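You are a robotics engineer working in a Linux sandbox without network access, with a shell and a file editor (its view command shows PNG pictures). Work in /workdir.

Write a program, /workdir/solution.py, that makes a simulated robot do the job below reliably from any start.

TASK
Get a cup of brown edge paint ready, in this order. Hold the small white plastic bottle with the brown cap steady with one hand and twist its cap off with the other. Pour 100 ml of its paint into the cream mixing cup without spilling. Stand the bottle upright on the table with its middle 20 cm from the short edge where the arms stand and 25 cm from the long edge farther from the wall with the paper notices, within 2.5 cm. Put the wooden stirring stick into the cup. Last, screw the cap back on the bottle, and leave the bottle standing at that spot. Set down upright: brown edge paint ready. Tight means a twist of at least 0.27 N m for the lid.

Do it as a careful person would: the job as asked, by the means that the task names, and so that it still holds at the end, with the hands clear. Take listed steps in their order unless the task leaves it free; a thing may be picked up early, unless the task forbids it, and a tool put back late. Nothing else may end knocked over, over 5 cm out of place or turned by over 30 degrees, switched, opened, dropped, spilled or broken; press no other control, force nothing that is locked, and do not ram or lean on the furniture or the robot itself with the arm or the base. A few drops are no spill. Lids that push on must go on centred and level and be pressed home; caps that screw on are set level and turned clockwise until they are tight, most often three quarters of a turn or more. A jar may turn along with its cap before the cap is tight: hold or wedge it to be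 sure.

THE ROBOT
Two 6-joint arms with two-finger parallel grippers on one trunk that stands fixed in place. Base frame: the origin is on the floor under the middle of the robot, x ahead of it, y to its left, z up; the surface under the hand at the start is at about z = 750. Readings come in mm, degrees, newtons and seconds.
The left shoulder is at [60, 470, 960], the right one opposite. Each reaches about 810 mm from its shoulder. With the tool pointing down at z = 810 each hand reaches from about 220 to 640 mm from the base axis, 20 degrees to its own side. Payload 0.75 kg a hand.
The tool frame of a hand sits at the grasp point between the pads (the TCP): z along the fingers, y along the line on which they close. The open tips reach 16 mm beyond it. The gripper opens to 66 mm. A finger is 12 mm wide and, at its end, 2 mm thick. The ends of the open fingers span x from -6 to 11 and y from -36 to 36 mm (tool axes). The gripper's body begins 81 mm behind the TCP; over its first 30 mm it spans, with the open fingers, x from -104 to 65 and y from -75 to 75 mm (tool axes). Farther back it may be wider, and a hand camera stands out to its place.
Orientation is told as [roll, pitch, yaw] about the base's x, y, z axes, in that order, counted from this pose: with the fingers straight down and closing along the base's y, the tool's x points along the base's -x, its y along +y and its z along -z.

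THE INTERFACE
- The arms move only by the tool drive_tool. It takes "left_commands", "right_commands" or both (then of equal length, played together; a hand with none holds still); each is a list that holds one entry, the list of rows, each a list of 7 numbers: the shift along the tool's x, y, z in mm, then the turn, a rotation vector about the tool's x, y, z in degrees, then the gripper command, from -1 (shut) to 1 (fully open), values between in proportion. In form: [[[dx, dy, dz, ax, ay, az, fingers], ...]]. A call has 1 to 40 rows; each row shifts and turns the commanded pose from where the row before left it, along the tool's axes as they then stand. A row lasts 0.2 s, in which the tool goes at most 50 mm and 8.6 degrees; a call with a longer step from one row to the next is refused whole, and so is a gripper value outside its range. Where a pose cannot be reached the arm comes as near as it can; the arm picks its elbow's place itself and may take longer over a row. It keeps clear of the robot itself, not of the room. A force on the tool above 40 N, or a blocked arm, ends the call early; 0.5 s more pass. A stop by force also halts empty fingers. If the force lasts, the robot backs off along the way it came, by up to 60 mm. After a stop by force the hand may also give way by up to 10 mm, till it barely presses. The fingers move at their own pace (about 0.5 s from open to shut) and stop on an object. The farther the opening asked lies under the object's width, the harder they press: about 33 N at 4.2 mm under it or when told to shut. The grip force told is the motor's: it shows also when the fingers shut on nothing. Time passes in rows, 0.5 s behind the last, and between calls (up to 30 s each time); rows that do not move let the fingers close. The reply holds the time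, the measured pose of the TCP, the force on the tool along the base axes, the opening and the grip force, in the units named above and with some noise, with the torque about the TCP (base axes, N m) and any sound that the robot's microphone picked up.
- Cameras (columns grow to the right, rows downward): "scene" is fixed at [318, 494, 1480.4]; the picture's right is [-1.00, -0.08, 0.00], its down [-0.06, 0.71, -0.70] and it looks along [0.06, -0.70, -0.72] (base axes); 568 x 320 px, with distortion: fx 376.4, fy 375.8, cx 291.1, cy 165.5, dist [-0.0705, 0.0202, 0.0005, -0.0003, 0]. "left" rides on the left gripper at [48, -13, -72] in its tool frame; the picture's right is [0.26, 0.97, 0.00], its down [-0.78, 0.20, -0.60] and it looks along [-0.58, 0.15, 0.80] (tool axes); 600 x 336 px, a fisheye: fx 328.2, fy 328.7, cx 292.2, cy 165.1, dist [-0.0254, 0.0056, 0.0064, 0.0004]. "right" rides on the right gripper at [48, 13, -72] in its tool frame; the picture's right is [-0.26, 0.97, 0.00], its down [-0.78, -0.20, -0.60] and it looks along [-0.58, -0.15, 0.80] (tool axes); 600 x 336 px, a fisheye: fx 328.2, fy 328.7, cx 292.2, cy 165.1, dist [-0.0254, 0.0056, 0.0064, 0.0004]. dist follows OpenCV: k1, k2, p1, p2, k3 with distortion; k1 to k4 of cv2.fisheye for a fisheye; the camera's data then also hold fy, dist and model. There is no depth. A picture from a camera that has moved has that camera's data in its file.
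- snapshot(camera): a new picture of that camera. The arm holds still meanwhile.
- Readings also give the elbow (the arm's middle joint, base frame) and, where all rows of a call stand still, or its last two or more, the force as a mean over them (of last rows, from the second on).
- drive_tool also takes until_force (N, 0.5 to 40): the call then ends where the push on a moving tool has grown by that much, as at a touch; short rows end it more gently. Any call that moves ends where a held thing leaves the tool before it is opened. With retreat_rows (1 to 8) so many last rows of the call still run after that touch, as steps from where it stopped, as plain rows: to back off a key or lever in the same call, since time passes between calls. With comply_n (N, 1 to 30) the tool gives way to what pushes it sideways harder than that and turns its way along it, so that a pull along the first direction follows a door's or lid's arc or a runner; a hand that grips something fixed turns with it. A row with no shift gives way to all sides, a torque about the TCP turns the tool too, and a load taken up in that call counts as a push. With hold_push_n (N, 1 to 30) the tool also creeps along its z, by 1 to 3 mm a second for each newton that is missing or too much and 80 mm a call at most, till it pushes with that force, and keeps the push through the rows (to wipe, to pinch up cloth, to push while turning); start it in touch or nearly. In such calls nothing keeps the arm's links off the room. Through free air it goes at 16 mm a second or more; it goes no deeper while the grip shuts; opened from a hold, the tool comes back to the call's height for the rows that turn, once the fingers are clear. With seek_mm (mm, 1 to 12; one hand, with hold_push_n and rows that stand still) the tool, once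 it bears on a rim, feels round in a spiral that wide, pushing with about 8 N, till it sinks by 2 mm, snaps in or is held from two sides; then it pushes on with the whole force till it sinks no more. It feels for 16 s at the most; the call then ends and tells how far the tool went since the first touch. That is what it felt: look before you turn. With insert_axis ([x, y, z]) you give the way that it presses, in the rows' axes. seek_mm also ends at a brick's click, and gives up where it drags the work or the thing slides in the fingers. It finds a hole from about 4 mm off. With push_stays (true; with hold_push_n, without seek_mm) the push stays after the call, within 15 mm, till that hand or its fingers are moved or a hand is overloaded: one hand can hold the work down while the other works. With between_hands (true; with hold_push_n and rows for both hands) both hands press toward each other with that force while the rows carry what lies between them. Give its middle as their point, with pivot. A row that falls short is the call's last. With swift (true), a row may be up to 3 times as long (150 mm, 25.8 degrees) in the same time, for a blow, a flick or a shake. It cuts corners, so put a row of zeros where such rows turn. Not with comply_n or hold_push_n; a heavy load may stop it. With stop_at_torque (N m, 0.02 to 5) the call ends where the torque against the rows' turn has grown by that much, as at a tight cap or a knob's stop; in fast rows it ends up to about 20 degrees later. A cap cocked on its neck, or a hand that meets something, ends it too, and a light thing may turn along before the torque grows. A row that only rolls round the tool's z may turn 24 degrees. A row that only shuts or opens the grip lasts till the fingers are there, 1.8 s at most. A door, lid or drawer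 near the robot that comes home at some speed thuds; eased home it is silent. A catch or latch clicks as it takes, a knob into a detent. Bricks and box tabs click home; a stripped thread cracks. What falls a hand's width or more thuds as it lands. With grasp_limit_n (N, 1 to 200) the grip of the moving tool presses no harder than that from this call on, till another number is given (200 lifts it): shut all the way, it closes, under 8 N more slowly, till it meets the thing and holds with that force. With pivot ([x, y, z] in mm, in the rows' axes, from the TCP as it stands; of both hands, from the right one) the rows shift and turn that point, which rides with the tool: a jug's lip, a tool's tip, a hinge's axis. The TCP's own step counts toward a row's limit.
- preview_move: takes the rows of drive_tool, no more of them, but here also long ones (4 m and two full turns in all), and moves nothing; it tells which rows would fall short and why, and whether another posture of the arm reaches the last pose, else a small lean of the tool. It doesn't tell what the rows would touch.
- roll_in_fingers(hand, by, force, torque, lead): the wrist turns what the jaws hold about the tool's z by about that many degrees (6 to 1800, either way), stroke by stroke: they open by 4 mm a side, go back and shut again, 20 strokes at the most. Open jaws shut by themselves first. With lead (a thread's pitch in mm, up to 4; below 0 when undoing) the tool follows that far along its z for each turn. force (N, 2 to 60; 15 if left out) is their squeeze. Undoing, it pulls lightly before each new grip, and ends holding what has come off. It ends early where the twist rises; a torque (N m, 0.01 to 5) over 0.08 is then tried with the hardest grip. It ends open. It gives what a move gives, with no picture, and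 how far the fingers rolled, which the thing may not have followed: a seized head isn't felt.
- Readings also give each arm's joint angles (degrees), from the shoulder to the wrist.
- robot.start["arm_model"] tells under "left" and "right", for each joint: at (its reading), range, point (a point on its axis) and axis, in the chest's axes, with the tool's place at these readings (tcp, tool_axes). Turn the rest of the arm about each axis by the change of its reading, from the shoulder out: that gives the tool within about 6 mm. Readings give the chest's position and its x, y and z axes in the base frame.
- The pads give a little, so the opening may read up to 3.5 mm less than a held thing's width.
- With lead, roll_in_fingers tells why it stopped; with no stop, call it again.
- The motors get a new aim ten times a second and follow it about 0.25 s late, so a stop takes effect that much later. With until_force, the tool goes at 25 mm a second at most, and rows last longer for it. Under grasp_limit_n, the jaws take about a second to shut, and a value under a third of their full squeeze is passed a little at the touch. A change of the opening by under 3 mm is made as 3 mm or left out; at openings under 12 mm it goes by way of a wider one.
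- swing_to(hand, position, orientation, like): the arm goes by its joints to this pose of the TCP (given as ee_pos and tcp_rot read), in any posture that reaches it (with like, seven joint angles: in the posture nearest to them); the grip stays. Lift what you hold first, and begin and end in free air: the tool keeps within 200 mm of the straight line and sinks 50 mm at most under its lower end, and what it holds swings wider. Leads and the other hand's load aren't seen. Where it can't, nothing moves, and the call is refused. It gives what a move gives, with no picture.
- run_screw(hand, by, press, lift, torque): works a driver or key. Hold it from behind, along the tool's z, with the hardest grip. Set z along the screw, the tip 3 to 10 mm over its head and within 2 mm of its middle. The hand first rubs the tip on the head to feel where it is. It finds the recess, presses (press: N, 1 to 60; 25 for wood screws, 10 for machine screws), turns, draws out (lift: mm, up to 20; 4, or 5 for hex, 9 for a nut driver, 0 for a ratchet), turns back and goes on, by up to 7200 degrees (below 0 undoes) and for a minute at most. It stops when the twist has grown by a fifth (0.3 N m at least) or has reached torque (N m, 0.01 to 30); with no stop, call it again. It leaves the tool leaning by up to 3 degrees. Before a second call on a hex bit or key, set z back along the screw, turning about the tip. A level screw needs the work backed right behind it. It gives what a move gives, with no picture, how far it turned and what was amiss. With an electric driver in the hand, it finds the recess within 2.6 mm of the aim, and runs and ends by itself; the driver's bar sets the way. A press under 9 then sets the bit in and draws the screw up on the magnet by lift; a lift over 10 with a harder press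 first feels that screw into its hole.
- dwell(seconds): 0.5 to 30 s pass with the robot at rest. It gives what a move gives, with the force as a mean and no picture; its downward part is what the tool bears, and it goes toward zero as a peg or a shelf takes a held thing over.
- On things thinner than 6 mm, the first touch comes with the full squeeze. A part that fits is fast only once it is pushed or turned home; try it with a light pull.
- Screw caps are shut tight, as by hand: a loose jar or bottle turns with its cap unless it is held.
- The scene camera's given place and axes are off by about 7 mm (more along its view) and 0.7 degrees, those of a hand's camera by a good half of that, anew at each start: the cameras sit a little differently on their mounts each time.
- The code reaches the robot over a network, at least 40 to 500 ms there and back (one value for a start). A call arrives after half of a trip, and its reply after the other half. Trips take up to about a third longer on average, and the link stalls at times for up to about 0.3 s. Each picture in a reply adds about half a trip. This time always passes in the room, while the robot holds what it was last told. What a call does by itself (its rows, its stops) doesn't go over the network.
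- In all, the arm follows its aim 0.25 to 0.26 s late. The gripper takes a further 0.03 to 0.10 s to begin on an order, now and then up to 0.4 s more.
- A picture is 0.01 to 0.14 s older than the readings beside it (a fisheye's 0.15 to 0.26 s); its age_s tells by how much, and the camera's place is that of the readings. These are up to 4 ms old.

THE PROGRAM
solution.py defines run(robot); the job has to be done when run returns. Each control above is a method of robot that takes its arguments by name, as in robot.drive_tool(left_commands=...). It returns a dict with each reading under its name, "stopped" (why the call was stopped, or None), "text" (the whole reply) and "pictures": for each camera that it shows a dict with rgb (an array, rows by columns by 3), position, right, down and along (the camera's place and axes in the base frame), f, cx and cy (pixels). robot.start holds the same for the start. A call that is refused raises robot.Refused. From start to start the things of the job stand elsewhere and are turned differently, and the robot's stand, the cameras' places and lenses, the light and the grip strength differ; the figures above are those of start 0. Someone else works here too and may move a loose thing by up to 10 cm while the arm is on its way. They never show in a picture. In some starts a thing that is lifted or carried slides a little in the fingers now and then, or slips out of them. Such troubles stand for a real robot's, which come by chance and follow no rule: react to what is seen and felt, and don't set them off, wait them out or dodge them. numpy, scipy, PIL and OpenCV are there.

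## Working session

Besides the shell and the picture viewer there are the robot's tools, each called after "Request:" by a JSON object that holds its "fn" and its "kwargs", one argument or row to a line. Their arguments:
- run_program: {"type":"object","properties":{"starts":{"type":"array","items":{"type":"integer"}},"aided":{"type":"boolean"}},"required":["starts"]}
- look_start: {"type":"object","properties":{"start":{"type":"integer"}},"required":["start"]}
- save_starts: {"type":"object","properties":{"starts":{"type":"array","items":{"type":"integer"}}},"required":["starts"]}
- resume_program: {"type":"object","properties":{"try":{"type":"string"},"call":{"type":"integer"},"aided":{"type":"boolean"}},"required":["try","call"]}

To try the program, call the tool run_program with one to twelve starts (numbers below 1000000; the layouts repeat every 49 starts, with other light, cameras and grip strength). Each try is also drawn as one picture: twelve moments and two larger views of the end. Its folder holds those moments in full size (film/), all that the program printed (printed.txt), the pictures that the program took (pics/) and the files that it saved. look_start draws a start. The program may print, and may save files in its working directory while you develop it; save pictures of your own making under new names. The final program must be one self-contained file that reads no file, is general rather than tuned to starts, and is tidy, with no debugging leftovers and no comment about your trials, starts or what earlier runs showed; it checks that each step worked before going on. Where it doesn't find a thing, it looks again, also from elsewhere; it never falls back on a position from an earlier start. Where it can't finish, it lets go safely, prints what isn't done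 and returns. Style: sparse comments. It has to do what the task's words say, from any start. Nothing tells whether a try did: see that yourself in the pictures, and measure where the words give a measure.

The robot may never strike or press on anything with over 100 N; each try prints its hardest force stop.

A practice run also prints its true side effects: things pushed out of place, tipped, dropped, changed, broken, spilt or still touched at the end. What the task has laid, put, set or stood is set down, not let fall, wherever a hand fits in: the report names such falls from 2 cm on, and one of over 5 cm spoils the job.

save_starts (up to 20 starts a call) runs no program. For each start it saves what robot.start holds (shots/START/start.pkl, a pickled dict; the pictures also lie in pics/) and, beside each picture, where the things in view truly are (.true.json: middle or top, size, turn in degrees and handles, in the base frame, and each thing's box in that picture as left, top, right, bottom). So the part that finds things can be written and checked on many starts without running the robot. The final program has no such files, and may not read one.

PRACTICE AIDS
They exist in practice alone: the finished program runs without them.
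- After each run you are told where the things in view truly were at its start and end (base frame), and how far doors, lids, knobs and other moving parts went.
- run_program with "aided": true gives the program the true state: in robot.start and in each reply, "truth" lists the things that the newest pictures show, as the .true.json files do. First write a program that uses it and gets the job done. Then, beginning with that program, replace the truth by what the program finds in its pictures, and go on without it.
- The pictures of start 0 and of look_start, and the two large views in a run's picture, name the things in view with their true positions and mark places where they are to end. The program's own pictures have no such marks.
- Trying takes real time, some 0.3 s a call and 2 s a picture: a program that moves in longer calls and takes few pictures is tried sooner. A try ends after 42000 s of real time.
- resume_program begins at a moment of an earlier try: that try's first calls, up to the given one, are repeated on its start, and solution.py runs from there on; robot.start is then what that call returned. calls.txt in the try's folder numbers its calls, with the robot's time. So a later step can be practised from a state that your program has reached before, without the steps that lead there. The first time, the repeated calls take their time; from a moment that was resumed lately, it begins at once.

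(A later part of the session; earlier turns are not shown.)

```bash
cd /workdir; cat dev/finish.py
```

```text
    def stick_grasps(self, stick):
        for end, roll, slant in itertools.product((0, 180), (0, 180), (0, 15, 30, 45)):
            R = aim(stick[2] + end, 90 - slant, roll)
            tip = np.r_[stick[:2], TABLE] - STICK_GRIP * rz(stick[2] + end)[:, 0] - R @ [-2 if roll else 8, 0, 16.5]
            yield 0.3 * abs(slant - 25) + 0.15 * roll, [(tip + high * UP, R) for high in (90, 60, 30, 0, -6)], (end, roll, slant)

    def stick_grasp(self, arm, stick):
        return self.rank(arm, self.stick_grasps(stick), need=6, width=32, load=NOTHING, touching=("table", "arm"))

    def rakes(self):
        """Ways to draw the stick sideways with both fingertips, to where it can be taken."""
        for side, length in itertools.product((90, -90), (25, 40, 60, 80, 110)):
            out = rz(self.stick[2] + side)[:, 0]
            after = np.r_[(self.stick - length * out)[:2], self.stick[2]]
            points, grasp = stick_outline(after)[0], self.stick_grasp(self.left, after)
            free = min(np.linalg.norm((points - thing)[:, :2], axis=1).min() for thing in (self.cup, self.mouth)) > 42
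            overhang = 1 - self.on_table(points, 0, 600).mean()
            for lean, roll in itertools.product((5, 12, 20, 28, 36), (0, 180)) if grasp and free and overhang < 0.38 else ():
                R = aim(self.stick[2] + side, 90 - lean, roll)
                tip = np.r_[self.stick[:2], TABLE] - R @ [-2 if roll else 8, 0, 16.5]
                places = [(20, 70), (20, 10), (20, -4), (8 - length, -4), (14 - length, 20), (14 - length, 70)]
                yield grasp[0] + 0.2 * length + 0.3 * lean + 60 * overhang, [(tip + far * out + high * UP, R) for far, high in places], out * (length + 12)

    def rake(self, path, draw):
        arm = self.left
        arm.grip(60)
        self.travel(arm, path[0])
        self.check(arm, arm.go(*arm.fk(path[1]), speed=10, settle=1.0))
        if self.press_down(arm, 13, 28):
            self.check(arm, arm.go(arm.p - draw - 1.5 * UP, least=0.4, speed=4, free=False))
            note("raked", arm.p, arm.force)  #D
            arm.relax()
        self.check(arm, arm.go(arm.p + 6 * unit(draw) + 70 * UP, least=0.4, speed=8, free=False))

    def sight_stick(self, arm, reach):
        heading = self.stick[2]
        found = self.spot_stick(self.look(arm.name), self.stick, reach + 100)
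        self.stick[2] = heading + wrap(2 * (self.stick[2] - heading)) / 2
        note("stick", found, self.stick, np.array(find_stick.share))  #D
        return found

    def pinch_stick(self, arm, path, way):
        """Go down round the stick's end, grip and lift; tells whether the hand has it."""
        aimed = self.stick.copy()
        note("pinch", arm.name, way)  #D
        arm.grip(32)
        self.travel(arm, path[0])
        if not self.sight_stick(arm, 110) or norm(self.stick - aimed) > 25:
            return False
        for stage, high in ((2, 0), (3, 10)):
            p, R = next(poses for _, poses, tag in self.stick_grasps(self.stick) if tag == way)[stage]
            self.check(arm, arm.go(p + high * UP, R, speed=10, settle=1.0))
            if stage == 2 and (not self.sight_stick(arm, 20) or norm(self.stick - aimed) > 35):
                break
        else:
            if self.press_down(arm, 13, 28):
                self.check(arm, arm.go(arm.p - 1.5 * UP, least=0, speed=4, free=False))
                arm.grip(0)
                note("stick width", arm.width, arm.force, arm.p - p)  #D
                along = rz(self.stick[2] + way[0])[:, 0]
                arm.tip, arm.along = (np.array([*self.stick[:2], arm.p[2] - p[2] + TABLE + 2]) + 75 * along - arm.p) @ arm.R, along @ arm.R
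                arm.up = UP @ arm.R
                if 9 < arm.width < 17 and not arm.go(arm.fk(arm.goal)[0] + 70 * UP, speed=8, free=False) and arm.width > 9:
                    arm.holds, arm.load = "stick", chain(arm.tip - 7 * arm.along, arm.tip - 143 * arm.along, [8] * 10)
                    return True
        arm.grip(32)
        self.check(arm, arm.go([*arm.p[:2], TABLE + 110], least=0.4, speed=12, free=False))
        return False

    def lay_down(self, arm, cost=lambda p, R: 0):
        """Put the stick or the cap on a free part of the table."""
        places = [place for place in self.free_places(self.spot())[::7] if norm((place - self.mouth)[:2]) > 110]
        poses = [(place, rz(turn) @ self.upright(arm)) for place in places for turn in range(0, 360, 45)]
        choices = [(cost(p, R), [(p + high * UP, R) for high in (100, 35, 10)], None)
                   for p, R in poses if self.on_table(placed(arm.load, p, R)[:, :3], 20, 330).all()]
        path, _ = self.plan(arm, choices, "a free place", need=5, width=66, touching=("table",))
        self.travel(arm, path[0])
        self.check(arm, arm.follow(path[1:2], speed=10))
        if not self.press_down(arm, 12, 45):
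            raise Stuck(f"the {arm.holds} does not come to rest on the table")
        if arm.holds == "cap":
            self.cap = arm.p + arm.R @ arm.load[0, :3]
        self.let_go(arm)

    def lay_cap_aside(self):
        things = np.vstack([self.cup, self.mouth, self.spot(), self.spot() + 110 * unit(self.left.shoulder - self.spot())])

        def crowding(p, _):
            gaps = np.linalg.norm((things - p)[:, :2], axis=1)
            return (np.maximum(0, 170 - gaps) ** 2).sum() / 60 + (0 if self.stick is None else max(0, 130 - norm((p - self.stick)[:2])))

        self.lay_down(self.right, crowding)

    def fetch_stick(self):
        """With the right hand, move the stick to where the left one can take it."""
        arm = self.right

        def awkward(p, R):
            grasp = self.stick_grasp(self.left, [*(p + R @ (arm.tip - 75 * arm.along))[:2], bearing(R @ arm.along)])
            return grasp[0] if grasp else 500

        if arm.holds == "cap":
            self.lay_cap_aside()
        grasp = not arm.holds and self.stick_grasp(arm, self.stick)
        if arm.holds or grasp and self.pinch_stick(arm, *grasp[1:]):
            self.lay_down(arm, awkward)

    def take_stick(self):
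        """End with the stick in the left hand, beyond whose reach it is first raked or fetched nearer."""
        left, right = self.left, self.right
        for _ in range(8):
            note("stick", self.stick)  #D
            grasp = not right.holds == "stick" and self.stick_grasp(left, self.stick)
            rake = not grasp and right.holds == "cap" and self.rank(left, self.rakes(), need=5, width=60, touching=("table",))
            if grasp and self.pinch_stick(left, *grasp[1:]):
                return
            if rake:
                self.rake(*rake[1:])
            elif not grasp:
                self.fetch_stick()
            self.find_again("stick", left if grasp or rake else right)
        raise Stuck("the stick could not be picked up")

    def insertions(self):
        arm = self.left
        for azimuth, slope, spin in itertools.product(range(0, 360, 30), (8, 16), range(0, 360, 15)):
            out = rz(azimuth)[:, 0]
            down = rz(azimuth) @ ry(slope) @ -UP
            R = rot(spin * down) @ between(arm.along, down)
            tip = self.cup - slope / 2 * out - (CUP - CUP_FLOOR - 5) * UP
            nearness = out @ unit((self.mouth - self.cup) * [1, 1, 0]) + out @ unit((self.left.shoulder - self.mouth) * [1, 1, 0]) / 2
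            poses = [(tip - R @ arm.tip + high * UP, R) for high in (125, 80, 40, 0)]
            yield 8 * nearness - 0.3 * slope + 12, poses, (R, tip - self.cup, out)

    def over_cup(self):
        """Hold the stick over the cup, once that is seen to stand where it was aimed at."""
        arm = self.left
        self.cup_moved()
        for _ in range(4):
            path, way = self.plan(arm, self.insertions(), "the cup", need=5, load=arm.load[-3:])
            self.travel(arm, path[0])
            moved = self.cup_moved()
            if moved is None:
                poses = self.viewpoints(self.right, self.cup, (260, 330), (35, 50), range(180, 360, 20), ((-0.33, -0.3),))
                moved = self.cup_moved(self.peer(self.right, poses, cup_outline(Lathe(self.cup, UP, self.right.shoulder))[0][::3]))
                self.park(self.right)
            if not moved:
                return way
        raise Stuck("the cup does not stay in its place")

    def dip_stick(self):
        arm = self.left
        R, tip, out = self.over_cup()
        self.look("left")  #D
        self.check(arm, arm.go(self.cup + tip - R @ arm.tip + 105 * UP, R, speed=8, settle=2.0))
        self.check(arm, arm.go(self.cup + tip - R @ arm.tip, speed=8))
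        self.look("left")  #D
        arm.relax()
        arm.grip(24, rows=3)
        arm.grip(50, rows=3)
        arm.holds, arm.load, self.handle = None, NOTHING, self.cup + 40 * out + 36 * UP
        p = arm.fk(arm.goal)[0]
        self.check(arm, arm.go(p - 35 * R[:, 2], least=0.6, speed=6))
        self.check(arm, arm.go(p - 50 * R[:, 2] + 50 * UP, least=0, speed=12))
        arm.grip(66)

    def sight_handle(self, view):
        cup = find_cup(view, grid(self.cup, [32, 32, 8 * view.fisheye], 4), 4)
        top = cup and find_handle(view, cup.place)
        note("handle", cup and cup.place, top, cup and find_handle.score)  #D
        if top is not None:
            self.handle = self.cup + top - cup.place
        return top is not None

    def put_stick_in(self):
        arm = self.left
        if not arm.holds:
            self.park(arm)
            if self.right.holds == "stick" or self.scan(self.spot_stick, arm):
                self.handle = None
                self.take_stick()
        if arm.holds:
            self.dip_stick()
        if not self.sight_handle(self.look("left")) and not self.scan(self.sight_handle, arm):
            raise Stuck("the stick is not seen in the cup")

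    def pinch_cap(self):
        """Take the cap from the table; tells whether the hand has it."""
        arm, aimed = self.right, self.cap
        path, R = self.plan(arm, self.cap_grasps(self.cap + 3 * UP, (0, 15, 30)), "the cap", need=5, touching=("table", "cap"))
        self.travel(arm, path[0])
        for reach, high in ((130, 40), (20, 18), (10, 18), (10, 18)):
            if not self.spot_cap(self.look("right"), self.cap, reach) or norm((self.cap - aimed)[:2]) > 20:
                break
            self.check(arm, arm.go(self.cap + high * UP - CAP_DEPTH * R[:, 2], R, speed=8, settle=0.7))
        else:
            if self.press_down(arm, 12, 30):
                self.check(arm, arm.go(arm.p - 1.5 * UP, least=0, speed=4, free=False))
                arm.grip(0)
                arm.up, arm.load = UP @ arm.R, np.array([[0, 0, CAP_DEPTH, 19]])
                if arm.width > 28 and not arm.go(arm.p + 70 * UP, speed=8, free=False):
                    arm.holds, self.cap = "cap", None
                    return True
        arm.grip(66)
        self.check(arm, arm.go([*arm.p[:2], TABLE + 110], least=0.4, speed=12, free=False))
        return False

    def take_cap(self):
        """End with the cap square in the right hand; from afar it is taken aslant and first laid down nearer."""
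        arm = self.right
        if self.left.holds:
            self.set_down(self.mouth)
        self.park(self.left)
        arm.grip(66)
        for _ in range(5):
            self.find_again("cap", arm)
            if self.pinch_cap():
                if arm.up[2] < -0.99:
                    return self.park(arm)
                self.lay_cap_aside()
        raise Stuck("the cap could not be picked up")

    def cap_in_hand(self):
        """Measure where the held cap's middle is in the tool frame."""
        arm, view = self.right, self.look("right", cap=True)

        def outline(x):
            lathe = Lathe(arm.p + arm.R @ x[:3], arm.R @ lean(-UP, x[3:]), view.eye)
            return join(cap_outline(lathe), lathe.near_arc(16.4, -8, 26, DARK_IN, 0.8))

        found = fit(view, outline, [*arm.load[0, :3], 0, 0], [3, 1, 3, 1.5, 1.5], (10, 5, 3, 2))
        note("cap in hand", found.x, found.share, arm.load[0, :3])  #D
        if found.share > 0.45:
            arm.load[0, :3] = found.x[:3]

    def cap_offset(self):
        """Where the held cap's opening is, from the bottle's mouth."""
        arm = self.right
        return arm.p + arm.R @ (arm.load[0, :3] + [0, 0, 8]) - self.mouth

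    def cap_pose(self, R, axis, tilt, aside, high, along=0):
        """The right hand's pose with the cap tilted about axis, its opening so far toward its low side and so high over the mouth."""
        R = rot(tilt * axis) @ R
        return self.mouth + aside * np.cross(axis, UP) + high * UP + along * axis - R @ (self.right.load[0, :3] + [0, 0, 8]), R

    def hooks(self):
        for cost, _, R in self.cap_grasps(self.mouth + CAP_SEAT * UP, (0,), -140):
            for axis in (R[:, 0], -R[:, 0]):
                poses = [self.cap_pose(R, axis, *at) for at in ((0, 0, 60), (HOOK, 2.5, 22), (HOOK, -5, -6), (0, 0, -15))]
                yield cost - 10 * np.cross(axis, UP) @ self.left.R[:, 2], poses, (R, axis)

    def seat_cap(self):
        """Hook the tilted cap's low side over the neck, then level it; tells whether it sank on."""
        arm = self.right
        path, way = self.plan(arm, self.hooks(), "the bottle's mouth", touching=("bottle", "arm"))
        self.travel(arm, path[0])
        self.cap_in_hand()
        if not self.sight_bottle(arm, 36):
            raise Stuck("the bottle's mouth is not in sight")
        self.check(arm, arm.go(*self.cap_pose(*way, HOOK, 2.5, 22), speed=8, settle=1.0))
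        self.sight_bottle(arm, 6)
        self.check(arm, arm.go(*self.cap_pose(*way, HOOK, 2.5, 8), speed=4, settle=0.7))
        for at in ((HOOK, 2.5, -3), (HOOK, -2, -4.5, 2.5), (HOOK, -3.5, -5.5, -2.5), (HOOK, -5, -6), (0, -4, -7.5), (0, 0, -14)):
            self.check(arm, arm.go(*self.cap_pose(*way, *at), speed=2, turn=1.5, free=False))
            note("hook", self.cap_offset(), arm.force.round())  #D
        self.look("right")  #D
        return self.cap_offset()[2] < -4.5

    def tighten(self):
        """Turn the cap till it resists firmly; tells whether it went far enough for that to mean tight."""
        arm, turned, slack, twists, seat = self.right, 0, 3, [0], self.cap_offset()
        while turned < 700 and twists[-1] < TWIST and sum(twist > 0.25 for twist in twists) < 30:
            before = arm.q[5]
            if before > 160:
                arm.relax()
                if self.pull_cap():
                    return False
                self.shift_grip(-150)
                continue
            if slack < 3:
                self.roll(np.clip((TWIST + 0.06 - arm.twist) / WRIST_SPRING, 0.6, 3))
                slack = slack + 1 if abs(arm.twist) < 0.13 else 0
            elif self.roll(min(168 - before, 50), 5 if turned < 180 else 1.5, stop_at_torque=0.12):
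                slack = 0
            turned += arm.q[5] - before
            twists.append(arm.twist)
            note("twist", turned, arm.twist, self.cap_offset(), arm.reply.get("sound"))  #D
            # A cap that only lies on the rim wanders off as it turns.
            if norm((self.cap_offset() - seat)[:2]) > 8:
                return False
        self.look("right")  #D
        print(f"[{turned:.0f} {max(twists):.2f}]", end=" ")  #D
        return turned > 180 and max(twists) > 0.34

    def screw_cap(self):
        arm = self.right
        if not arm.holds and not self.capped:
            self.take_cap()
        self.uncap()
        for _ in range(5):
            if self.seat_cap():
                arm.holds = "thread"
                if self.tighten():
                    self.capped = True
                    return
                if arm.holds == "thread":
                    self.unscrew()
            arm.relax()
            self.check(arm, arm.go(arm.p + 45 * UP, speed=6, free=False))
        raise Stuck("the cap does not take the thread")

    def leave(self):
        left, right = self.left, self.right
        if right.holds:
            self.let_go(right)
        self.park(right)
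        if left.holds:
            self.set_down(self.spot())
        self.park(left)
        for allowed in (12, 15, 20):
            if self.off_spot() < allowed:
                return
            self.carry_by_cap(self.spot())
        raise Stuck("the bottle does not stay at its spot")

    def recover(self):
        """See what the hands still hold, and draw them back unless that is the bottle."""
        left, right = self.left, self.right
        lost = [arm.holds for arm in (left, right) if arm.width < 6]
        for arm in (right, left):
            arm.relax()
            if arm.width < 6:
                arm.holds, arm.load = None, NOTHING
        if right.holds == "bottle":
            self.press_down(right, 3, 150)
            self.bottle_put(right.p + right.R @ right.mouth)
            self.let_go(right)
        if right.holds == "thread" and not (left.holds and self.pull_cap()):
            self.capped = True
            self.let_go(right)
        for arm in (right, left):
            if arm.holds == "bottle":
                continue
            if not arm.holds and arm.fingers < -0.9:
                arm.grip(min(66, arm.width + 20))
            if arm.holds and arm.p[2] < TABLE + 220:
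                arm.go(arm.p + 110 * UP, least=0, speed=10, free=False)
            elif arm.p[2] < TABLE + 220:
                self.back_off(arm, 60)
            self.park(arm)
            if not arm.holds:
                arm.grip(66)
        if "bottle" in lost:
            self.seek("bottle", left)
        if "cap" in lost:
            self.scan(self.spot_cap, right)

    def attempt(self, step):
        for self.setbacks in range(4):
            try:
                if self.setbacks:
                    self.recover()
                step()
                return True
            except Exception as trouble:
                print(f"{step.__name__}: {trouble}")
                note("TROUBLE", traceback.format_exc()[-700:])  #D
        return False

    def give_up(self):
        with contextlib.suppress(Stuck):
            self.recover()
        if self.left.holds == "bottle":
            self.set_down(self.work_spot() if self.bottle_lifted() and self.hindrance(self.cup) > 150 else self.spot())
        for arm in self.arms.values():
            if arm.holds:
                self.lay_down(arm)
            self.park(arm)


def run(robot):
    job = Job(robot)
    steps = {job.survey: "find the bottle, the cup and the spot", job.make_room: "clear the way to the spot",
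             job.uncap: "twist the cap off", job.pour: "pour 100 ml into the cup", job.stand_bottle: "stand the bottle at its spot",
             job.put_stick_in: "put the stick into the cup", job.screw_cap: "screw the cap back on", job.leave: "leave the bottle at its spot"}
    undone = list(itertools.dropwhile(job.attempt, steps))
    if undone:
        job.attempt(job.give_up)
    for fault in job.faults + [steps[step] for step in undone]:
        print("Not done:", fault)
    if not undone and not job.faults:
        print("Brown edge paint ready.")
```

```bash
cd /workdir; cat dev/motion.py dev/body.py dev/plan.py
```

```text
import collections
import contextlib
import itertools
import math

import cv2
import numpy as np

UP = np.array([0.0, 0.0, 1.0])
DOWN = np.diag([-1.0, 1.0, -1.0])
NOTHING = np.zeros((0, 4))


def rot(v):
    return cv2.Rodrigues(np.radians(np.asarray(v, float)))[0]


def rotvec(R):
    w = np.array([R[2, 1] - R[1, 2], R[0, 2] - R[2, 0], R[1, 0] - R[0, 1]]) / 2
    s, c = np.linalg.norm(w), (np.trace(R) - 1) / 2
    if s < 1e-4 and c < 0:
        return np.degrees(cv2.Rodrigues(R)[0].ravel())
    return w * math.degrees(math.atan2(s, c)) / max(s, 1e-12)


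def rx(a):
    c, s = math.cos(math.radians(a)), math.sin(math.radians(a))
    return np.array([[1, 0, 0], [0, c, -s], [0, s, c]])


def ry(a):
    c, s = math.cos(math.radians(a)), math.sin(math.radians(a))
    return np.array([[c, 0, s], [0, 1, 0], [-s, 0, c]])


def rz(a):
    c, s = math.cos(math.radians(a)), math.sin(math.radians(a))
    return np.array([[c, -s, 0], [s, c, 0], [0, 0, 1]])


def unit(v):
    v = np.asarray(v, float)
    return v / np.maximum(np.linalg.norm(v, axis=-1, keepdims=True), 1e-12)


def norm(v):
    return float(np.linalg.norm(v))


def between(a, b):
    """The least turn that takes direction a to direction b."""
    w = np.cross(a, b)
    return rot(unit(w) * math.degrees(math.atan2(norm(w), a @ b)))


def bearing(v):
    return math.degrees(math.atan2(v[1], v[0]))


def aim(heading, pitch, roll=0.0):
    """Tool axes with z toward heading, pitched down, and the camera underneath."""
    return rz(heading) @ ry(pitch - 90) @ DOWN @ rz(roll)


def wrap(a):
    return (a + 180.0) % 360.0 - 180.0


class Stuck(Exception):
    pass


class Arm:
    FLANGE = np.array([[0.0, 0, 1], [0, 1, 0], [-1, 0, 0]])
    UPPER, FORE, HAND, CRANK = 305.9, 300.0, 200.0, 11.31
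    LOW = np.array([-172.0, -100, 16, -172, -102, -172])
    HIGH = np.array([172.0, 68.5, 170, 172, 123, 172])
    LAG = np.array([[-0.15, -0.55, -0.65, -0.25, 0.05, -0.25], [0.15, 1.6, 0.35, 0.25, 0.5, 0.25]])
    SPREAD = np.array([0.25, 1.1, 0.5, 0.3, 0.5, 0.3])
    FINE = np.array([0.05, 0.07, 0.1, 0.2, 0.2, 0.2])

    def __init__(self, robot, name):
        self.robot, self.name = robot, name
        self.sign = np.array([-1, 1, 1, -1, 1, -1]) if name == "left" else np.ones(6)
        self.shoulder = np.array([60.0, 470.0 if name == "left" else -470.0, 960.0])
        self.fingers, self.lag, self.offset = 1.0, self.LAG.copy(), np.zeros(6)
        self.other, self.holds, self.load = None, None, NOTHING
        self.read(robot.start)
        self.resync()

    def forward(self, q):
        turn = rz(q[0])
        elbow = self.shoulder + self.UPPER * (turn @ ry(q[1] + self.CRANK - 90))[:, 0]
        fore = turn @ ry(q[1] + q[2] - 90)
        R = fore @ rx(q[3]) @ ry(q[4]) @ rx(q[5]) @ self.FLANGE
        return elbow + self.FORE * fore[:, 0] + self.HAND * R[:, 2], R

    def inverse(self, p, R, near):
        d = p - self.HAND * R[:, 2] - self.shoulder
        bend = math.acos(max(-1, min(1, (d @ d - self.UPPER**2 - self.FORE**2) / (2 * self.UPPER * self.FORE))))
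        rise = math.atan2(d[2], math.hypot(d[0], d[1])) + math.atan2(self.FORE * math.sin(bend), self.UPPER + self.FORE * math.cos(bend))
        arm = [bearing(d), 90 - self.CRANK - math.degrees(rise), math.degrees(bend) + self.CRANK]
        W = (rz(arm[0]) @ ry(arm[1] + arm[2] - 90)).T @ R @ self.FLANGE.T
        b = math.degrees(math.acos(max(-1, min(1, W[0, 0]))))
        a, c = math.degrees(math.atan2(W[1, 0], -W[2, 0])), math.degrees(math.atan2(W[0, 1], W[0, 2]))
        wrists = np.array([(a, b, c), (a + 180, -b, c + 180)])
        wrists[:, ::2] = near[3::2] + wrap(wrists[:, ::2] - near[3::2])
        return np.r_[arm, wrists[np.abs(wrists - near[3:]).sum(1).argmin()]]

    def span(self, point):
        return norm((point - self.shoulder)[:2])

    def fk(self, q):
        """The tool's true pose at these joint readings, which are off by self.offset."""
        return self.forward(q + self.offset)

    def ik(self, p, R, near, slack=0.0):
        q = self.inverse(p, R, near + self.offset) - self.offset
        return q if (q > self.LOW - slack).all() and (q < self.HIGH + slack).all() else None

    def balls(self, q=None, width=None, load=None):
        q = self.q if q is None else q
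        p, R = self.fk(q)
        elbow = self.shoulder + self.UPPER * (rz(q[0]) @ ry(q[1] + self.CRANK - 90))[:, 0]
        hand = hand_balls(self.width if width is None else width, np.sign(self.shoulder[1]))
        return np.vstack([chain(p - self.HAND * R[:, 2], elbow, [32, 38, 42, 32, 28, 28, 32, 42]),
                          chain(elbow, self.shoulder, [42, 40, 36, 36, 36, 45]), placed(np.vstack([hand, self.load if load is None else load]), p, R)])

    def strain(self, path):
        """A cost for nearing a straight wrist, a straight elbow or a joint's end."""
        q = np.array(path)
        ends = np.maximum(0, 9 - np.minimum(q - self.LOW, self.HIGH - q)).sum(1)
        return float((np.maximum(0, 22 - np.abs(q[:, 4])) + 0.6 * np.maximum(0, 45 - q[:, 2]) + 2 * ends).max())

    def traces(self, poses, start):
        """Joint paths through the poses: onward from start, or else one for each posture of the wrist."""
        firsts = [start]
        if start is None:
            q = self.inverse(*poses[0], np.zeros(6))
            firsts = [wrap(q), wrap(q * [1, 1, 1, 1, -1, 1] + [0, 0, 0, 180, 0, 180])]
        for q in firsts:
            path = []
            for p, R in poses:
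                q, last = self.ik(p, R, q), q
                if q is None or np.abs(q - last).max() > 70:
                    break
                path.append(q)
            else:
                yield path

    def folded(self, inward):
        return np.array([inward * self.sign[0], -40, 135, 0, 80, np.clip(self.goal[5], -90, 90)])

    def detours(self, start, q):
        """Joint paths to q, more or less raised, on which the wrist is only straightened while it does not turn."""
        if start[4] * q[4] > (200 if np.abs(q - start)[[3, 5]].max() > 25 else 0):
            yield [start, q]
        for raised in itertools.product((0, 12, 25, 40), repeat=2):
            ends = np.array([start, q]) - np.outer(raised, [0, 1, 0, 0, 0, 0])
            side, spare = np.sign(ends[:, 4]), np.maximum(np.abs(ends[:, 4]) - 20, 0)
            ends[:, 1], ends[:, 4] = np.maximum(ends[:, 1], -70), side * (20 + spare)
            if side[0] == side[1]:
                yield [start, *ends, q]
            for share in (spare[0] / max(spare.sum(), 1), 0, 1) if side[0] != side[1] else ():
                middle = np.tile(ends[0] + share * (ends[1] - ends[0]), (2, 1))
                middle[:, 4] = 20 * side
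                yield [start, ends[0], *middle, ends[1], q]

    def read(self, reply):
        roll, pitch, yaw = reply[self.name + "_tcp_rot"]
        joints = np.delete(np.array(reply[self.name + "_joint angles"], float), 2) * self.sign
        self.q = self.inverse(np.array(reply[self.name + "_ee_pos"], float), rz(yaw) @ ry(pitch) @ rx(roll) @ DOWN, joints)
        self.p, self.R = self.fk(self.q)
        self.reply, self.width = reply, reply[self.name + "_grip_width"]
        self.twist = -np.array(reply[self.name + "_torque"]) @ self.R[:, 2]
        self.force = np.array(reply.get(self.name + "_mean force", reply[self.name + "_ft_force"]), float)  #D

    def call(self, control, **arguments):
        reply = getattr(self.robot, control)(**arguments)
        self.read(reply)
        self.other.read(reply)

    def resync(self):
        self.cmd, self.goal = self.q.copy(), self.q.copy()

    def rows(self, path):
        rows, last = [], self.cmd
        for q in path:
            (p, R), (p1, R1) = self.forward(last), self.forward(q)
            n = int(max(np.linalg.norm(p1 - p) / 46, np.linalg.norm(rotvec(R.T @ R1)) / 8.3)) + 1
            for step in np.linspace(last, q, n + 1)[1:]:
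                p1, R1 = self.forward(step)
                rows.append([*map(float, R.T @ (p1 - p)), *map(float, rotvec(R.T @ R1)), float(self.fingers)])
                p, R = p1, R1
            last = q
        return rows

    def play(self, path, **options):
        """Run a path of joint commands; tells why it was stopped, if it was."""
        rows = self.rows(path)
        for i in range(0, len(rows), 40):
            self.call("drive_tool", **{self.name + "_commands": [rows[i:i + 40]]}, **options)
            if self.reply["stopped"]:
                self.resync()
                return self.reply["stopped"]
            if any("out of reach" in key for key in self.reply):
                note("FELL SHORT", [v for k, v in self.reply.items() if "reach" in k])  #D
                return self.swing(self.q) or "a pose was out of reach"
        self.cmd = np.array(path[-1])
        if np.abs(self.cmd - self.q).max() > 25:
            self.cmd, self.goal = [self.inverse(*self.forward(q), self.q) for q in (self.cmd, self.goal)]
        return None

    def swing(self, q):
        """Go to q by the joints, which also sets the commanded pose anew."""
        command = q - self.lag.mean(0)
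        p, R = self.forward(command)
        R = R @ DOWN
        angles = [bearing(R[2, :0:-1]), -math.degrees(math.asin(np.clip(R[2, 0], -1, 1))), bearing(R[:, 0])]
        self.call("swing_to", hand=self.name, position=p.tolist(), orientation=angles, like=np.insert(q * self.sign, 2, 0).tolist())
        self.cmd, self.goal = (self.q, self.q) if self.reply["stopped"] else (command, q)
        return self.reply["stopped"]

    def pace(self, points, speed, turn):
        """Resample a chain of joint positions into rows, easing in and out."""
        points = np.array(points)
        fine = np.vstack([np.linspace(a, b, max(2, int(np.abs(b - a).max() / 2) + 2))[:-1]
                          for a, b in zip(points, points[1:])] + [points[-1:]])
        poses = [self.fk(q) for q in fine]
        cost = [max(np.linalg.norm(b[0] - a[0]) / speed, np.linalg.norm(rotvec(a[1].T @ b[1])) / turn,
                    np.abs(qb - qa).max() / 9, 1e-6) for a, b, qa, qb in zip(poses, poses[1:], fine, fine[1:])]
        along = np.r_[0, np.cumsum(cost)]
        n = int(math.ceil(along[-1])) + (2 if along[-1] > 0.6 else 0)
        steps = np.minimum(np.minimum(np.arange(1, n + 1), np.arange(n, 0, -1)) / 2.5, 1)
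        at = np.cumsum(steps) / steps.sum() * along[-1]
        return np.array([np.interp(at, along, fine[:, j]) for j in range(6)]).T

    def line(self, p, R):
        """The joint path along a straight line to this pose, as far as the arm reaches, and what share of the line that is."""
        path, (p0, R0) = [self.goal], self.fk(self.goal)
        turn = rotvec(R0.T @ R)
        n = int(max(norm(p - p0) / 8, norm(turn) / 3)) + 1
        for t in np.arange(1, n + 1) / n:
            q = self.ik(p0 + t * (p - p0), R0 @ rot(t * turn), path[-1], 1.4)
            if q is None:
                break
            path.append(q)
        return path, (len(path) - 1) / n

    def drive(self, path, free=True, **options):
        """Lead each joint by the lag that its friction causes, and in free air learn that lag."""
        at, command, way, commands = self.q, self.cmd, np.zeros(6), []
        turned = at
        for q in path:
            step = np.sign(q - at) * (np.abs(q - at) > self.FINE)
            turned = np.where(step * way < 0, at, turned)
            way, at = np.where(step != 0, step, way), np.where(step != 0, q, at)
            command = np.where(step > 0, q - self.lag[0], np.where(step < 0, q - self.lag[1], command))
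            commands.append(command)
        self.goal = np.array(path[-1])
        stopped = self.play(commands, **options)
        if free and not stopped:
            short = at - self.q
            stuck = (self.q - turned) * way < 0.05
            change = np.where(stuck, way * np.maximum(np.abs(short), 0.08 * (self.LAG[1] - self.LAG[0])), 0.7 * short)
            self.lag = np.clip(self.lag - change * [way > 0, way < 0], self.LAG - self.SPREAD, self.LAG + self.SPREAD)
        return stopped

    def follow(self, points, speed=30.0, turn=6.0, **options):
        points = np.array([self.goal, *points])
        # Rows cannot take the wrist through straight.
        for i in np.flatnonzero(points[:-1, 4] * points[1:, 4] < 0):
            a, b = points[i:i + 2]
            before, after = [a + (b - a) * np.clip((a[4] - bend * np.sign(a[4])) / (a[4] - b[4]), 0, 1) for bend in (20, -20)]
            return (self.follow([*points[1:i + 1], before], speed, turn, **options) or self.swing(after)
                    or self.follow(points[i + 1:], speed, turn, **options))
        return self.drive(self.pace(points, speed, turn), **options)

    def go(self, p, R=None, settle=0.0, least=1.0, **options):
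        path, share = self.line(np.asarray(p, float), self.fk(self.goal)[1] if R is None else R)
        if share < least:
            raise Stuck(f"the {self.name} hand cannot reach {np.round(p)}")
        stopped = self.follow(path, **options)
        if settle and not stopped:
            self.settle(settle)
        return stopped

    def settle(self, tolerance=1.0, tries=5):
        p, R = self.fk(self.goal)
        for _ in range(tries):
            if np.linalg.norm(self.p - p) < tolerance and np.linalg.norm(rotvec(R.T @ self.R)) < 0.6 * tolerance:
                break
            self.drive([self.goal])

    def relax(self):
        """Command the middle of each joint's friction band, so that the arm does not creep."""
        self.play([self.q - self.lag.mean(0)])
        self.goal = self.q.copy()

    def grip(self, opening, rows=1, **options):
        self.fingers = float(np.clip(opening / 33.0 - 1, -1, 1))
        return self.play([self.cmd] * rows, **options)


BODY_BALLS = 25


def hand_balls(width, side):
    """Balls (x, y, z, radius) that cover a gripper, in its tool frame."""
    finger = [(3, 2, 11, 5.5), (3, 4.5, 1, 8.5), *[(3 + s * x, y, z, r) for s in (1, -1) for x, y, z, r in
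                                                    ((5, 8, -12, 9), (10, 12, -26, 11), (16, 17, -44, 14), (14, 19, -62, 14))]]
    body = [*[(0, y, -87, 23) for y in (-58, -32, 0, 32, 58)], (0, 0, -105, 35), (-85, 0, -108, 33), (-50, 0, -112, 20),
            (54, -13 * side, -80, 16), (0, 0, -145, 32), (0, 0, -190, 32)]
    return np.array(body + [(x, s * (width / 2 + y), z, r) for s in (1, -1) for x, y, z, r in finger], float)


def placed(balls, p, R):
    return np.c_[balls[:, :3] @ R.T + p, balls[:, 3]]


def chain(a, b, radii):
    return np.c_[np.linspace(a, b, len(radii)), radii]


def bottle_balls(mouth, axis):
    depths, radii = np.array([[7, 22, 50, 68, 88, 108, 128], [17, 19, 29, 30, 30, 30, 31]])
    return np.c_[mouth - np.outer(depths, axis), radii]


def post_gap(balls, top, radius):
    out, above = np.linalg.norm(balls[:, :2] - top[:2], axis=1) - radius, balls[:, 2] - top[2]
    return (np.hypot(np.maximum(out, 0), np.maximum(above, 0)) + np.minimum(np.maximum(out, above), 0) - balls[:, 3]).min()


def ball_gap(a, b):
    return (np.linalg.norm(a[:, None, :3] - b[:, :3], axis=-1) - a[:, 3:] - b[:, 3]).min()


def in_sight(eye, P, balls):
    rays, centres = P - eye, balls[:, :3] - eye
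    share = np.clip(rays @ centres.T / (rays * rays).sum(1)[:, None], 0, 1)
    return (np.linalg.norm(share[..., None] * rays[:, None] - centres, axis=-1) > balls[:, 3]).all(1)


class Room:
    """Where the things are, and how the arms get round them."""

    def __init__(self, robot):
        self.robot, self.left, self.right = robot, Arm(robot, "left"), Arm(robot, "right")
        self.left.other, self.right.other = self.right, self.left
        self.arms = {"left": self.left, "right": self.right}
        self.mouth = self.cup = self.stick = self.handle = self.cap = None
        self.setbacks, self.dice = 0, np.random.default_rng(0)

    def gap(self, arm, q, other, width=None, load=None, touching=()):
        balls = arm.balls(q, width, load)
        low = balls[:BODY_BALLS] if "table" in touching else balls
        outside = np.maximum(np.maximum(PLATFORM[0] - balls[:, :3], balls[:, :3] - PLATFORM[1]), 0)
        # Beyond the strip of table that the job uses lie other things, to be passed well above.
        floor = TABLE + np.clip(-330 - low[:, 1], 0, 110)
        gaps = [2 * (low[:, 2] - low[:, 3] - floor).min() + 5, (np.linalg.norm(outside, axis=1) - balls[:, 3]).min() + 8]
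        if "arm" not in touching:
            gaps.append(ball_gap(balls, other) - 5)
        if self.cup is not None and "cup" not in touching:
            gaps.append(post_gap(balls, self.cup, 35))
        if self.mouth is not None and "bottle" not in (*touching, arm.holds, arm.other.holds):
            gaps += [post_gap(balls, self.mouth + 3 * UP, 17), post_gap(balls, self.mouth - 36 * UP, 28)]
        if self.handle is not None:
            gaps.append(post_gap(balls, self.handle, 28))
        if self.cap is not None and "cap" not in touching:
            gaps.append(post_gap(balls, self.cap + 8 * UP, 17))
        return min(gaps)

    def rank(self, arm, choices, need=10, want=40, start=None, other=None, bent=0, **how):
        """Of choices (cost, poses, tag), the one with the best joint path, as (cost, path, tag), or None; bent asks for a side of the wrist."""
        other, best = arm.other.balls() if other is None else other, None
        # After a setback, other ways and narrower ones are tried, too.
        need, whim = need * (1 - 0.2 * self.setbacks), lambda: 5 * self.setbacks * self.dice.uniform(-1, 1)
        paths = [(cost + whim() + arm.strain(path) + 0.02 * np.abs(path[0] - arm.goal).sum(), path, tag)
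                 for cost, poses, tag in choices for path in arm.traces(poses, start) if bent * path[-1][4] >= 0]
        for cost, path, tag in sorted(paths, key=lambda choice: choice[0]):
            if best and cost >= best[0]:
                break
            gap = want
            for q in path[::-1]:
                gap = min(gap, self.gap(arm, q, other, **how))
                if gap < need:
                    break
            if gap >= need and (not best or cost + want - gap < best[0]):
                best = cost + want - gap, path, tag
                self.last_gap = gap  #D
        return best

    def plan(self, arm, choices, purpose, **how):
        best = self.rank(arm, choices, **how)
        if best is None:
            raise Stuck(f"the {arm.name} hand finds no clear way to {purpose}")
        note("plan", purpose, round(best[0]), "gap", round(self.last_gap), best[1][-1].round())  #D
        return best[1:]

    def way(self, arm, q, paths):
        """The best of these joint paths to q, if one is clear."""
        other, best = arm.other.balls(), None
        ends = [self.gap(arm, end, other) for end in (arm.goal, q)]
        for length, path in sorted(((np.abs(np.diff(path, axis=0)) @ [1, 1, 1, 0.3, 0.3, 0.3]).sum(), np.array(path).tolist()) for path in paths):
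            if best and length >= best[0]:
                break
            steps = arm.pace(path, 25, 10)
            places = np.array([arm.fk(step)[0] for step in steps])
            wanted = np.minimum(45, np.min([end + 0.25 * np.linalg.norm(places - arm.fk(at)[0], axis=1)
                                            for end, at in zip(ends, (arm.goal, q))], 0))
            gaps = np.array([self.gap(arm, step, other) for step in steps])
            cost = length + 6 * max((wanted - gaps).max(), 0)
            if gaps.min() > min(12, min(ends) - 4) and (not best or cost < best[0]):
                best = cost, path

    def travel(self, arm, q):
        home = arm.folded(-15)
        roundabout = (a + b[1:] for a, b in itertools.product(list(arm.detours(arm.goal, home))[::4], list(arm.detours(home, q))[::3]))
        path = self.way(arm, q, arm.detours(arm.goal, q)) or self.way(arm, q, roundabout)
        if not path:
            raise Stuck(f"the {arm.name} hand finds no clear way")
        self.check(arm, arm.follow(path[1:], speed=36, turn=8))

    def check(self, arm, stopped):
        if stopped:
            raise Stuck(f"the {arm.name} hand was stopped: {stopped}")

    def park(self, arm):
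        """Fold the arm where it hides least of the table from the scene camera."""
        eye, table = np.array(self.robot.start["pictures"]["scene"]["position"]), grid([450, -40, TABLE + 50], [250, 250, 0], 50)
        self.travel(arm, max(map(arm.folded, (10, -15, 35)), key=lambda q: in_sight(eye, table, arm.balls(q)).mean()))

    def viewpoints(self, arm, target, distances, rises, azimuths, spots=((0, -0.17),)):
        """Tool poses from which the hand's camera has the target at one of those spots of its picture."""
        eye, axes = arm.camera
        for spot, distance, rise, azimuth in itertools.product(spots, distances, rises, azimuths):
            ray, back = unit([*spot, 1]) @ axes, rz(azimuth) @ ry(-rise)[:, 0]
            first = between(ray, -back)
            for spin in range(0, 360, 20):
                R = rot(spin * back) @ first
                if R[2, 2] < -0.15:
                    yield target + distance * back - R @ eye, R
```

```bash
cd /workdir; cat dev/job.py
```

```text
class Estimate:
    """A Kalman filter for each arm's joint and camera offsets, the scene camera's error and the places of fixed things."""

    HAND = [1, 0.7, 1.2, 2.3, 2.3, 2.8, 0.4, 0.4, 0.4]
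    SIGMA = {"left": HAND, "right": HAND, "scene": [7, 7, 9, 0.7, 0.7, 0.7], "bottle": [300, 300], "cup": [300, 300], "table": [300, 300, 60]}

    def __init__(self):
        ends = itertools.accumulate(map(len, self.SIGMA.values()))
        self.part = {name: slice(end - len(sigma), end) for end, (name, sigma) in zip(ends, self.SIGMA.items())}
        self.P = np.diag(np.concatenate(list(self.SIGMA.values())) ** 2)
        self.x = np.zeros(len(self.P))

    def __getitem__(self, name):
        return self.x[self.part[name]]

    def doubt(self, name):
        return np.diag(np.concatenate([np.multiply(sigma, part == name) for part, sigma in self.SIGMA.items()]) ** 2)

    def loosen(self, name, share):
        self.P = self.P + share**2 * self.doubt(name)

    def update(self, misfit, noise, anew=None):
        """Take in a measurement whose misfit(state) is zero but for noise, unless it is too unlikely."""
        x, P = self.x, self.P + self.doubt(anew) if anew else self.P
        for _ in range(3):
            r = misfit(x)
            H = np.stack([(misfit(x + 0.01 * e) - r) / 0.01 for e in np.eye(len(x))], 1)
            weight, surprise = np.linalg.inv(H @ P @ H.T + noise), H @ (x - self.x) - r
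            gain = P @ H.T @ weight
            x = self.x + gain @ surprise
        self.last = surprise, surprise @ weight @ surprise  #D
        if surprise @ weight @ surprise > 28:
            return False
        keep = np.eye(len(x)) - gain @ H
        self.x, self.P = x, keep @ P @ keep.T + gain @ noise @ gain.T
        return True


class Watch(Room):
    """Finds the things and the table's spot, and keeps their places up to date."""

    HEIGHT = {"bottle": TABLE + BOTTLE, "cup": TABLE + CUP}

    def __init__(self, robot):
        super().__init__(robot)
        pictures = robot.start["pictures"]
        scene = View(pictures["scene"], "scene")
        self.known, self.scene, self.shifts = Estimate(), (scene.eye, scene.R), 0
        self.capped, self.cup_home, self.faults = True, None, []
        for arm in self.arms.values():
            arm.camera = calibrate_mount(pictures[arm.name], arm.p, arm.R, arm.width)

    def camera_pose(self, camera, state):
        error = state[self.known.part[camera]]
        if camera == "scene":
            return self.scene[0] + error[:3], self.scene[1] @ rot(error[3:])
        arm = self.arms[camera]
        p, R = arm.forward(arm.q + error[:6])
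        R = R @ rot(error[6:])
        return p + R @ arm.camera[0], arm.camera[1] @ R.T

    def look(self, camera, cap=False):
        view = View(self.robot.snapshot(camera=camera)["pictures"][camera], camera)
        view.eye, view.R = self.camera_pose(camera, self.known.x)
        for arm in self.arms.values():
            if arm.name == camera:
                hide_hand(view, arm, arm.p, arm.R, cap)
                self.known.loosen(camera, 0.03)
            else:
                view.hide_balls(arm.balls()[:-len(arm.load) if arm.holds == "bottle" else None])
        return view

    def learn(self, view, name, misfit, noise):
        """Take in a sighting with its misfit(eye, turn, place) and set the view right; gives the turn that took, or None."""
        def under(state):
            eye, R = self.camera_pose(view.camera, state)
            return misfit(eye, R.T @ view.R, state[self.known.part[name]])

        taken = self.known.update(under, noise)
        note("learn", view.camera, name, taken, self.known.last[0].round(1), round(self.known.last[1], 1))  #D
        if not taken:
            if not self.known.update(under, noise, anew=name):
                return None
            self.shifts += 1
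        for arm in self.arms.values():
            arm.offset = self.known[arm.name][:6].copy()
            arm.p, arm.R = arm.fk(arm.q)
        before = view.R
        view.eye, view.R = self.camera_pose(view.camera, self.known.x)
        return view.R.T @ before

    def learn_round(self, view, name, found):
        """Take in a sighting of the standing bottle or cup; gives it as seen from the corrected view."""
        ray = found.place - view.eye
        noise = found.spread + np.diag([*[0.8 + 0.002 * norm(ray)] * 3, *[0.6 if view.fisheye else 3] * 2]) ** 2
        noise[:3, :3] += np.outer(ray, ray) * 0.012**2

        def misfit(eye, turn, place):
            return np.r_[eye + turn @ ray - [*place, self.HEIGHT[name]], np.degrees(np.array(across(UP)) @ turn @ found.axis)]

        turn = self.learn(view, name, misfit, noise)
        if turn is None:
            return None
        if name == "cup" or self.cup is not None:
            self.cup = np.r_[self.known["cup"], self.HEIGHT["cup"]]
        if name == "bottle":
            self.mouth = np.r_[self.known["bottle"], self.HEIGHT["bottle"]]
        return found._replace(place=view.eye + turn @ ray, axis=turn @ found.axis)

    def learn_corner(self, view, found):
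        rays = corner_points(found.x) - view.eye

        def misfit(eye, turn, table):
            turned = rays @ turn.T
            corner, long, short = eye + turned * (TABLE - eye[2]) / turned[:, 2:]
            return np.r_[corner[:2] - table[:2], bearing(long - corner) - table[2], bearing(short - corner) + 90 - table[2]]

        self.learn(view, "table", misfit, found.spread + np.diag([*[0.8 + 0.003 * norm(rays[0])] * 2, 0.3, 0.3]) ** 2)

    def own_view(self, arm):
        """A new picture of the hand's camera, in the tool frame."""
        view = View(self.robot.snapshot(camera=arm.name)["pictures"][arm.name], arm.name)
        view.eye, view.R = arm.camera
        return view

    def field(self, arm):
        """What the hand's camera has in sight, in the tool frame."""
        view = View(self.robot.start["pictures"][arm.name], arm.name)
        view.eye, view.R = arm.camera
        hide_hand(view, arm, np.zeros(3), np.eye(3))
        return view

    def bottle_slid(self):
        """Measure how the bottle lies in the left hand, and tell whether that has changed."""
        arm, view = self.left, self.own_view(self.left)
        if arm.width < 40:
            raise Stuck("the bottle has slipped out of the hand")
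        x = find_slide(view, lambda x: held_bottle_outline(Lathe(*slid(x, arm.mouth, arm.up), view.eye)))
        note("bottle in hand", *find_slide.last, arm.mouth)  #D
        if x is None or norm(x) < 5.5:
            return False
        arm.mouth, arm.up = slid(x, arm.mouth, arm.up)
        arm.load = bottle_balls(arm.mouth, arm.up)
        return True

    def peer(self, arm, poses, points, unlike=()):
        """Look from the one of those poses that shows most of the points and is turned well away from those in unlike."""
        field, other, choices = self.field(arm), arm.other.balls(), []
        if self.mouth is not None:
            other = np.vstack([other, bottle_balls(self.mouth, UP)])
        for p, R in poses:
            seen = field.sees((points - p) @ R) & in_sight(p + R @ field.eye, points, other)
            likeness = sum(max(0, np.trace(R.T @ used) - 1) for used in unlike)
            choices.append((80 - 80 * seen.mean() + 25 * likeness, [(p, R)], None))
        self.travel(arm, self.plan(arm, choices, "look", need=25, want=50)[0][0])
        return self.look(arm.name)

    def scan(self, shows, arm):
        """Whether shows(view) holds for the scene camera, or else for the hand's camera at one place or another."""
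        if shows(self.look("scene")):
            return True
        found = False
        for place in ((420, -60), (350, 80), (560, 60), (560, -140), (340, -200)):
            with contextlib.suppress(Stuck):
                target = np.array([*place, TABLE + 50])
                poses = self.viewpoints(arm, target, (300, 360), (60, 75), range(0, 360, 30))
                found = found or bool(shows(self.peer(arm, poses, grid(target, [120, 120, 0], 40))))
        self.park(arm)
        return found

    def places(self, view, name, near, reach):
        """Where the thing's top may seem to be, given how little is known of a hand camera's tilt."""
        tilt = math.sqrt(np.diag(self.known.P)[self.known.part[view.camera]][4])
        return grid([*near[:2], self.HEIGHT[name]], [reach, reach, 12 * tilt * view.fisheye], [5, 5, 8])

    def spot_bottle(self, view, near=(475, -30), reach=340):
        found = find_bottle(view, self.places(view, "bottle", near, reach), 5, self.capped)
        return found and self.learn_round(view, "bottle", found)

    def spot_cup(self, view, near=(475, -30), reach=340, share=0.5):
        places = self.places(view, "cup", near, reach)
        if "bottle" not in (self.left.holds, self.right.holds):
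            view.hide_balls(bottle_balls(self.mouth, UP))
            places = places[np.linalg.norm((places - self.mouth)[:, :2], axis=1) > 58]
        found = find_cup(view, places, 5)
        return found and found.share > share and self.learn_round(view, "cup", found)

    def hide_things(self, view):
        view.hide_balls(bottle_balls(self.mouth, UP))
        view.hide_balls(chain(self.cup - 15 * UP, self.cup - 65 * UP, [36, 33, 30]))

    def spot_stick(self, view, near=(450, -30), reach=380):
        self.hide_things(view)
        found = find_stick(view, near, reach, lambda P: self.on_table(P, 0, 600))
        self.stick = self.stick if found is None else found
        return found is not None

    def spot_cap(self, view, near=(450, -80), reach=340):
        self.hide_things(view)
        places = grid([*near[:2], TABLE + 8], [reach, reach, 4 * view.fisheye], 3)
        found = find_cap(view, places[self.on_table(places, 0, 600)], 3)
        note("cap", view.camera, found and (found.place, np.degrees(found.axis[:2]), found.share))  #D
        self.cap = found.place if found else self.cap
        return bool(found)

    def seek(self, name, arm):
        if not self.scan(getattr(self, "spot_" + name), arm):
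            raise Stuck(f"the {name} is not to be found")

    def cup_moved(self, view=None):
        """Whether the view shows that the cup was shifted, or None if it does not show the cup."""
        before = self.cup
        return norm(self.cup - before) > 8 if self.spot_cup(view or self.look("scene"), self.cup, 130, 0.65) else None

    def sight_bottle(self, arm, reach):
        """Measure the standing bottle from close by."""
        view = self.look(arm.name)
        for half, high, step in ((min(reach, 10), 4, 2), (min(reach, 36), 9, 3), (reach, 5, 5))[:1 + (reach > 10) + (reach > 36)]:
            found = find_bottle(view, grid(self.mouth, [half, half, high], step), step, self.capped)
            if found and (found.share > 0.65 or half == reach):
                break
        found = found and self.learn_round(view, "bottle", found)
        if found:
            self.mouth = found.place
            note("sight", arm.name, self.mouth, np.degrees(found[1][:2]), round(found.share, 2), "tool", (found[0] - arm.p) @ arm.R, "dq", arm.offset.round(1))  #D
        return bool(found)

    def calibrate(self, arm):
        """Look at bottle and cup from several sides, which tells how far the arm's readings are off."""
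        used, sightings = [], 0
        while sightings < 7 and len(used) < 6:
            points = np.vstack([grid(self.mouth - 60 * UP, [32, 32, 80], [32, 32, 80]), grid(self.cup - 40 * UP, [35, 35, 45], [35, 35, 45])])
            poses = self.viewpoints(arm, points.mean(0), (250, 330), (30, 42, 54), range(0, 360, 30), ((0, -0.17),))
            view = self.peer(arm, poses, points, used)
            used.append(arm.R)
            sightings += bool(self.spot_bottle(view, self.mouth, 60)) + bool(self.spot_cup(view, self.cup, 60, 0.65))
        note("dq", len(used), arm.offset.round(1), np.sqrt(np.diag(self.known.P))[self.known.part[arm.name]][:6].round(1))  #D

    def find_table(self):
        for guess in ((230, 130), (240, -10), (330, 230)):
            corner, heading = np.array([*guess, TABLE]), 0
            for distance in (330, 210, 210):
                # From over the table, the shelf below it stays out of sight.
                poses = self.viewpoints(self.left, corner + rz(heading) @ [25, -35, 0], [distance], [89], [0], ((0, -0.17), (0, 0.1)))
                view = self.peer(self.left, poses, corner_outline([*corner[:2], heading, heading])[0])
                hide_platform(view)
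                heading, place, _ = find_corner(view, corner, 200, 5.0, np.arange(-60, 61, 1.5))
                found = fit(view, corner_outline, [*place[:2], heading, heading], [10, 10, 3, 3], (10, 6, 3, 2), floor=6.0)
                note("corner", found.x, found.met[:40].sum(), found.met[40:].sum())  #D
                if found.met.reshape(2, -1).sum(1).min() < 10:
                    break
                if distance < 300 and norm(found.x[:2] - corner[:2]) < 25:
                    return self.learn_corner(view, found)
                corner, heading = np.array([*found.x[:2], TABLE]), found.x[2:].mean()
        raise Stuck("the table's corner is not to be found")

    def bottle_put(self, mouth):
        self.mouth, self.known["bottle"][:] = mouth, mouth[:2]
        self.known.loosen("bottle", 0.01)

    def survey(self):
        for _ in range(3):
            self.known, self.shifts, self.cup = Estimate(), 0, None
            self.seek("bottle", self.right)
            self.seek("cup", self.left)
            self.park(self.right)
            self.calibrate(self.left)
            self.find_table()
            self.park(self.left)
            self.calibrate(self.right)
            self.park(self.right)
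            view = self.look("scene")
            self.spot_bottle(view, self.mouth, 130)
            self.spot_cup(view, self.cup, 130, 0.65)
            note("survey", self.mouth, self.cup, self.known["table"], self.spot(), self.shifts)  #D
            # A thing that was shifted meanwhile may have been taken for an error of the arm.
            if not self.shifts:
                break
        self.cup_home = self.cup

    def table(self):
        return np.r_[self.known["table"][:2], TABLE], rz(self.known["table"][2])

    def on_table(self, P, margin, width):
        corner, R = self.table()
        u, v = np.moveaxis((P - corner) @ R, -1, 0)[:2]
        return (u > margin) & (v < -margin) & (v > -width)

    def spot(self):
        corner, R = self.table()
        return corner + R @ [200, -250, BOTTLE]


def hide_hand(view, arm, p, R, but_cap=False):
    for side in (1, -1):
        view.hide_hull((FINGER + [0, arm.width / 2, 0]) * [1, side, 1] @ R.T + p)
    if arm.holds == "cap" and not but_cap:
        lathe = Lathe(p + R @ arm.load[0, :3], R[:, 2], view.eye)
        view.hide_hull(np.vstack([lathe.arc(17.5, h, 0, 2 * np.pi, 20)[0] for h in (-8.5, 8.5)]))
```

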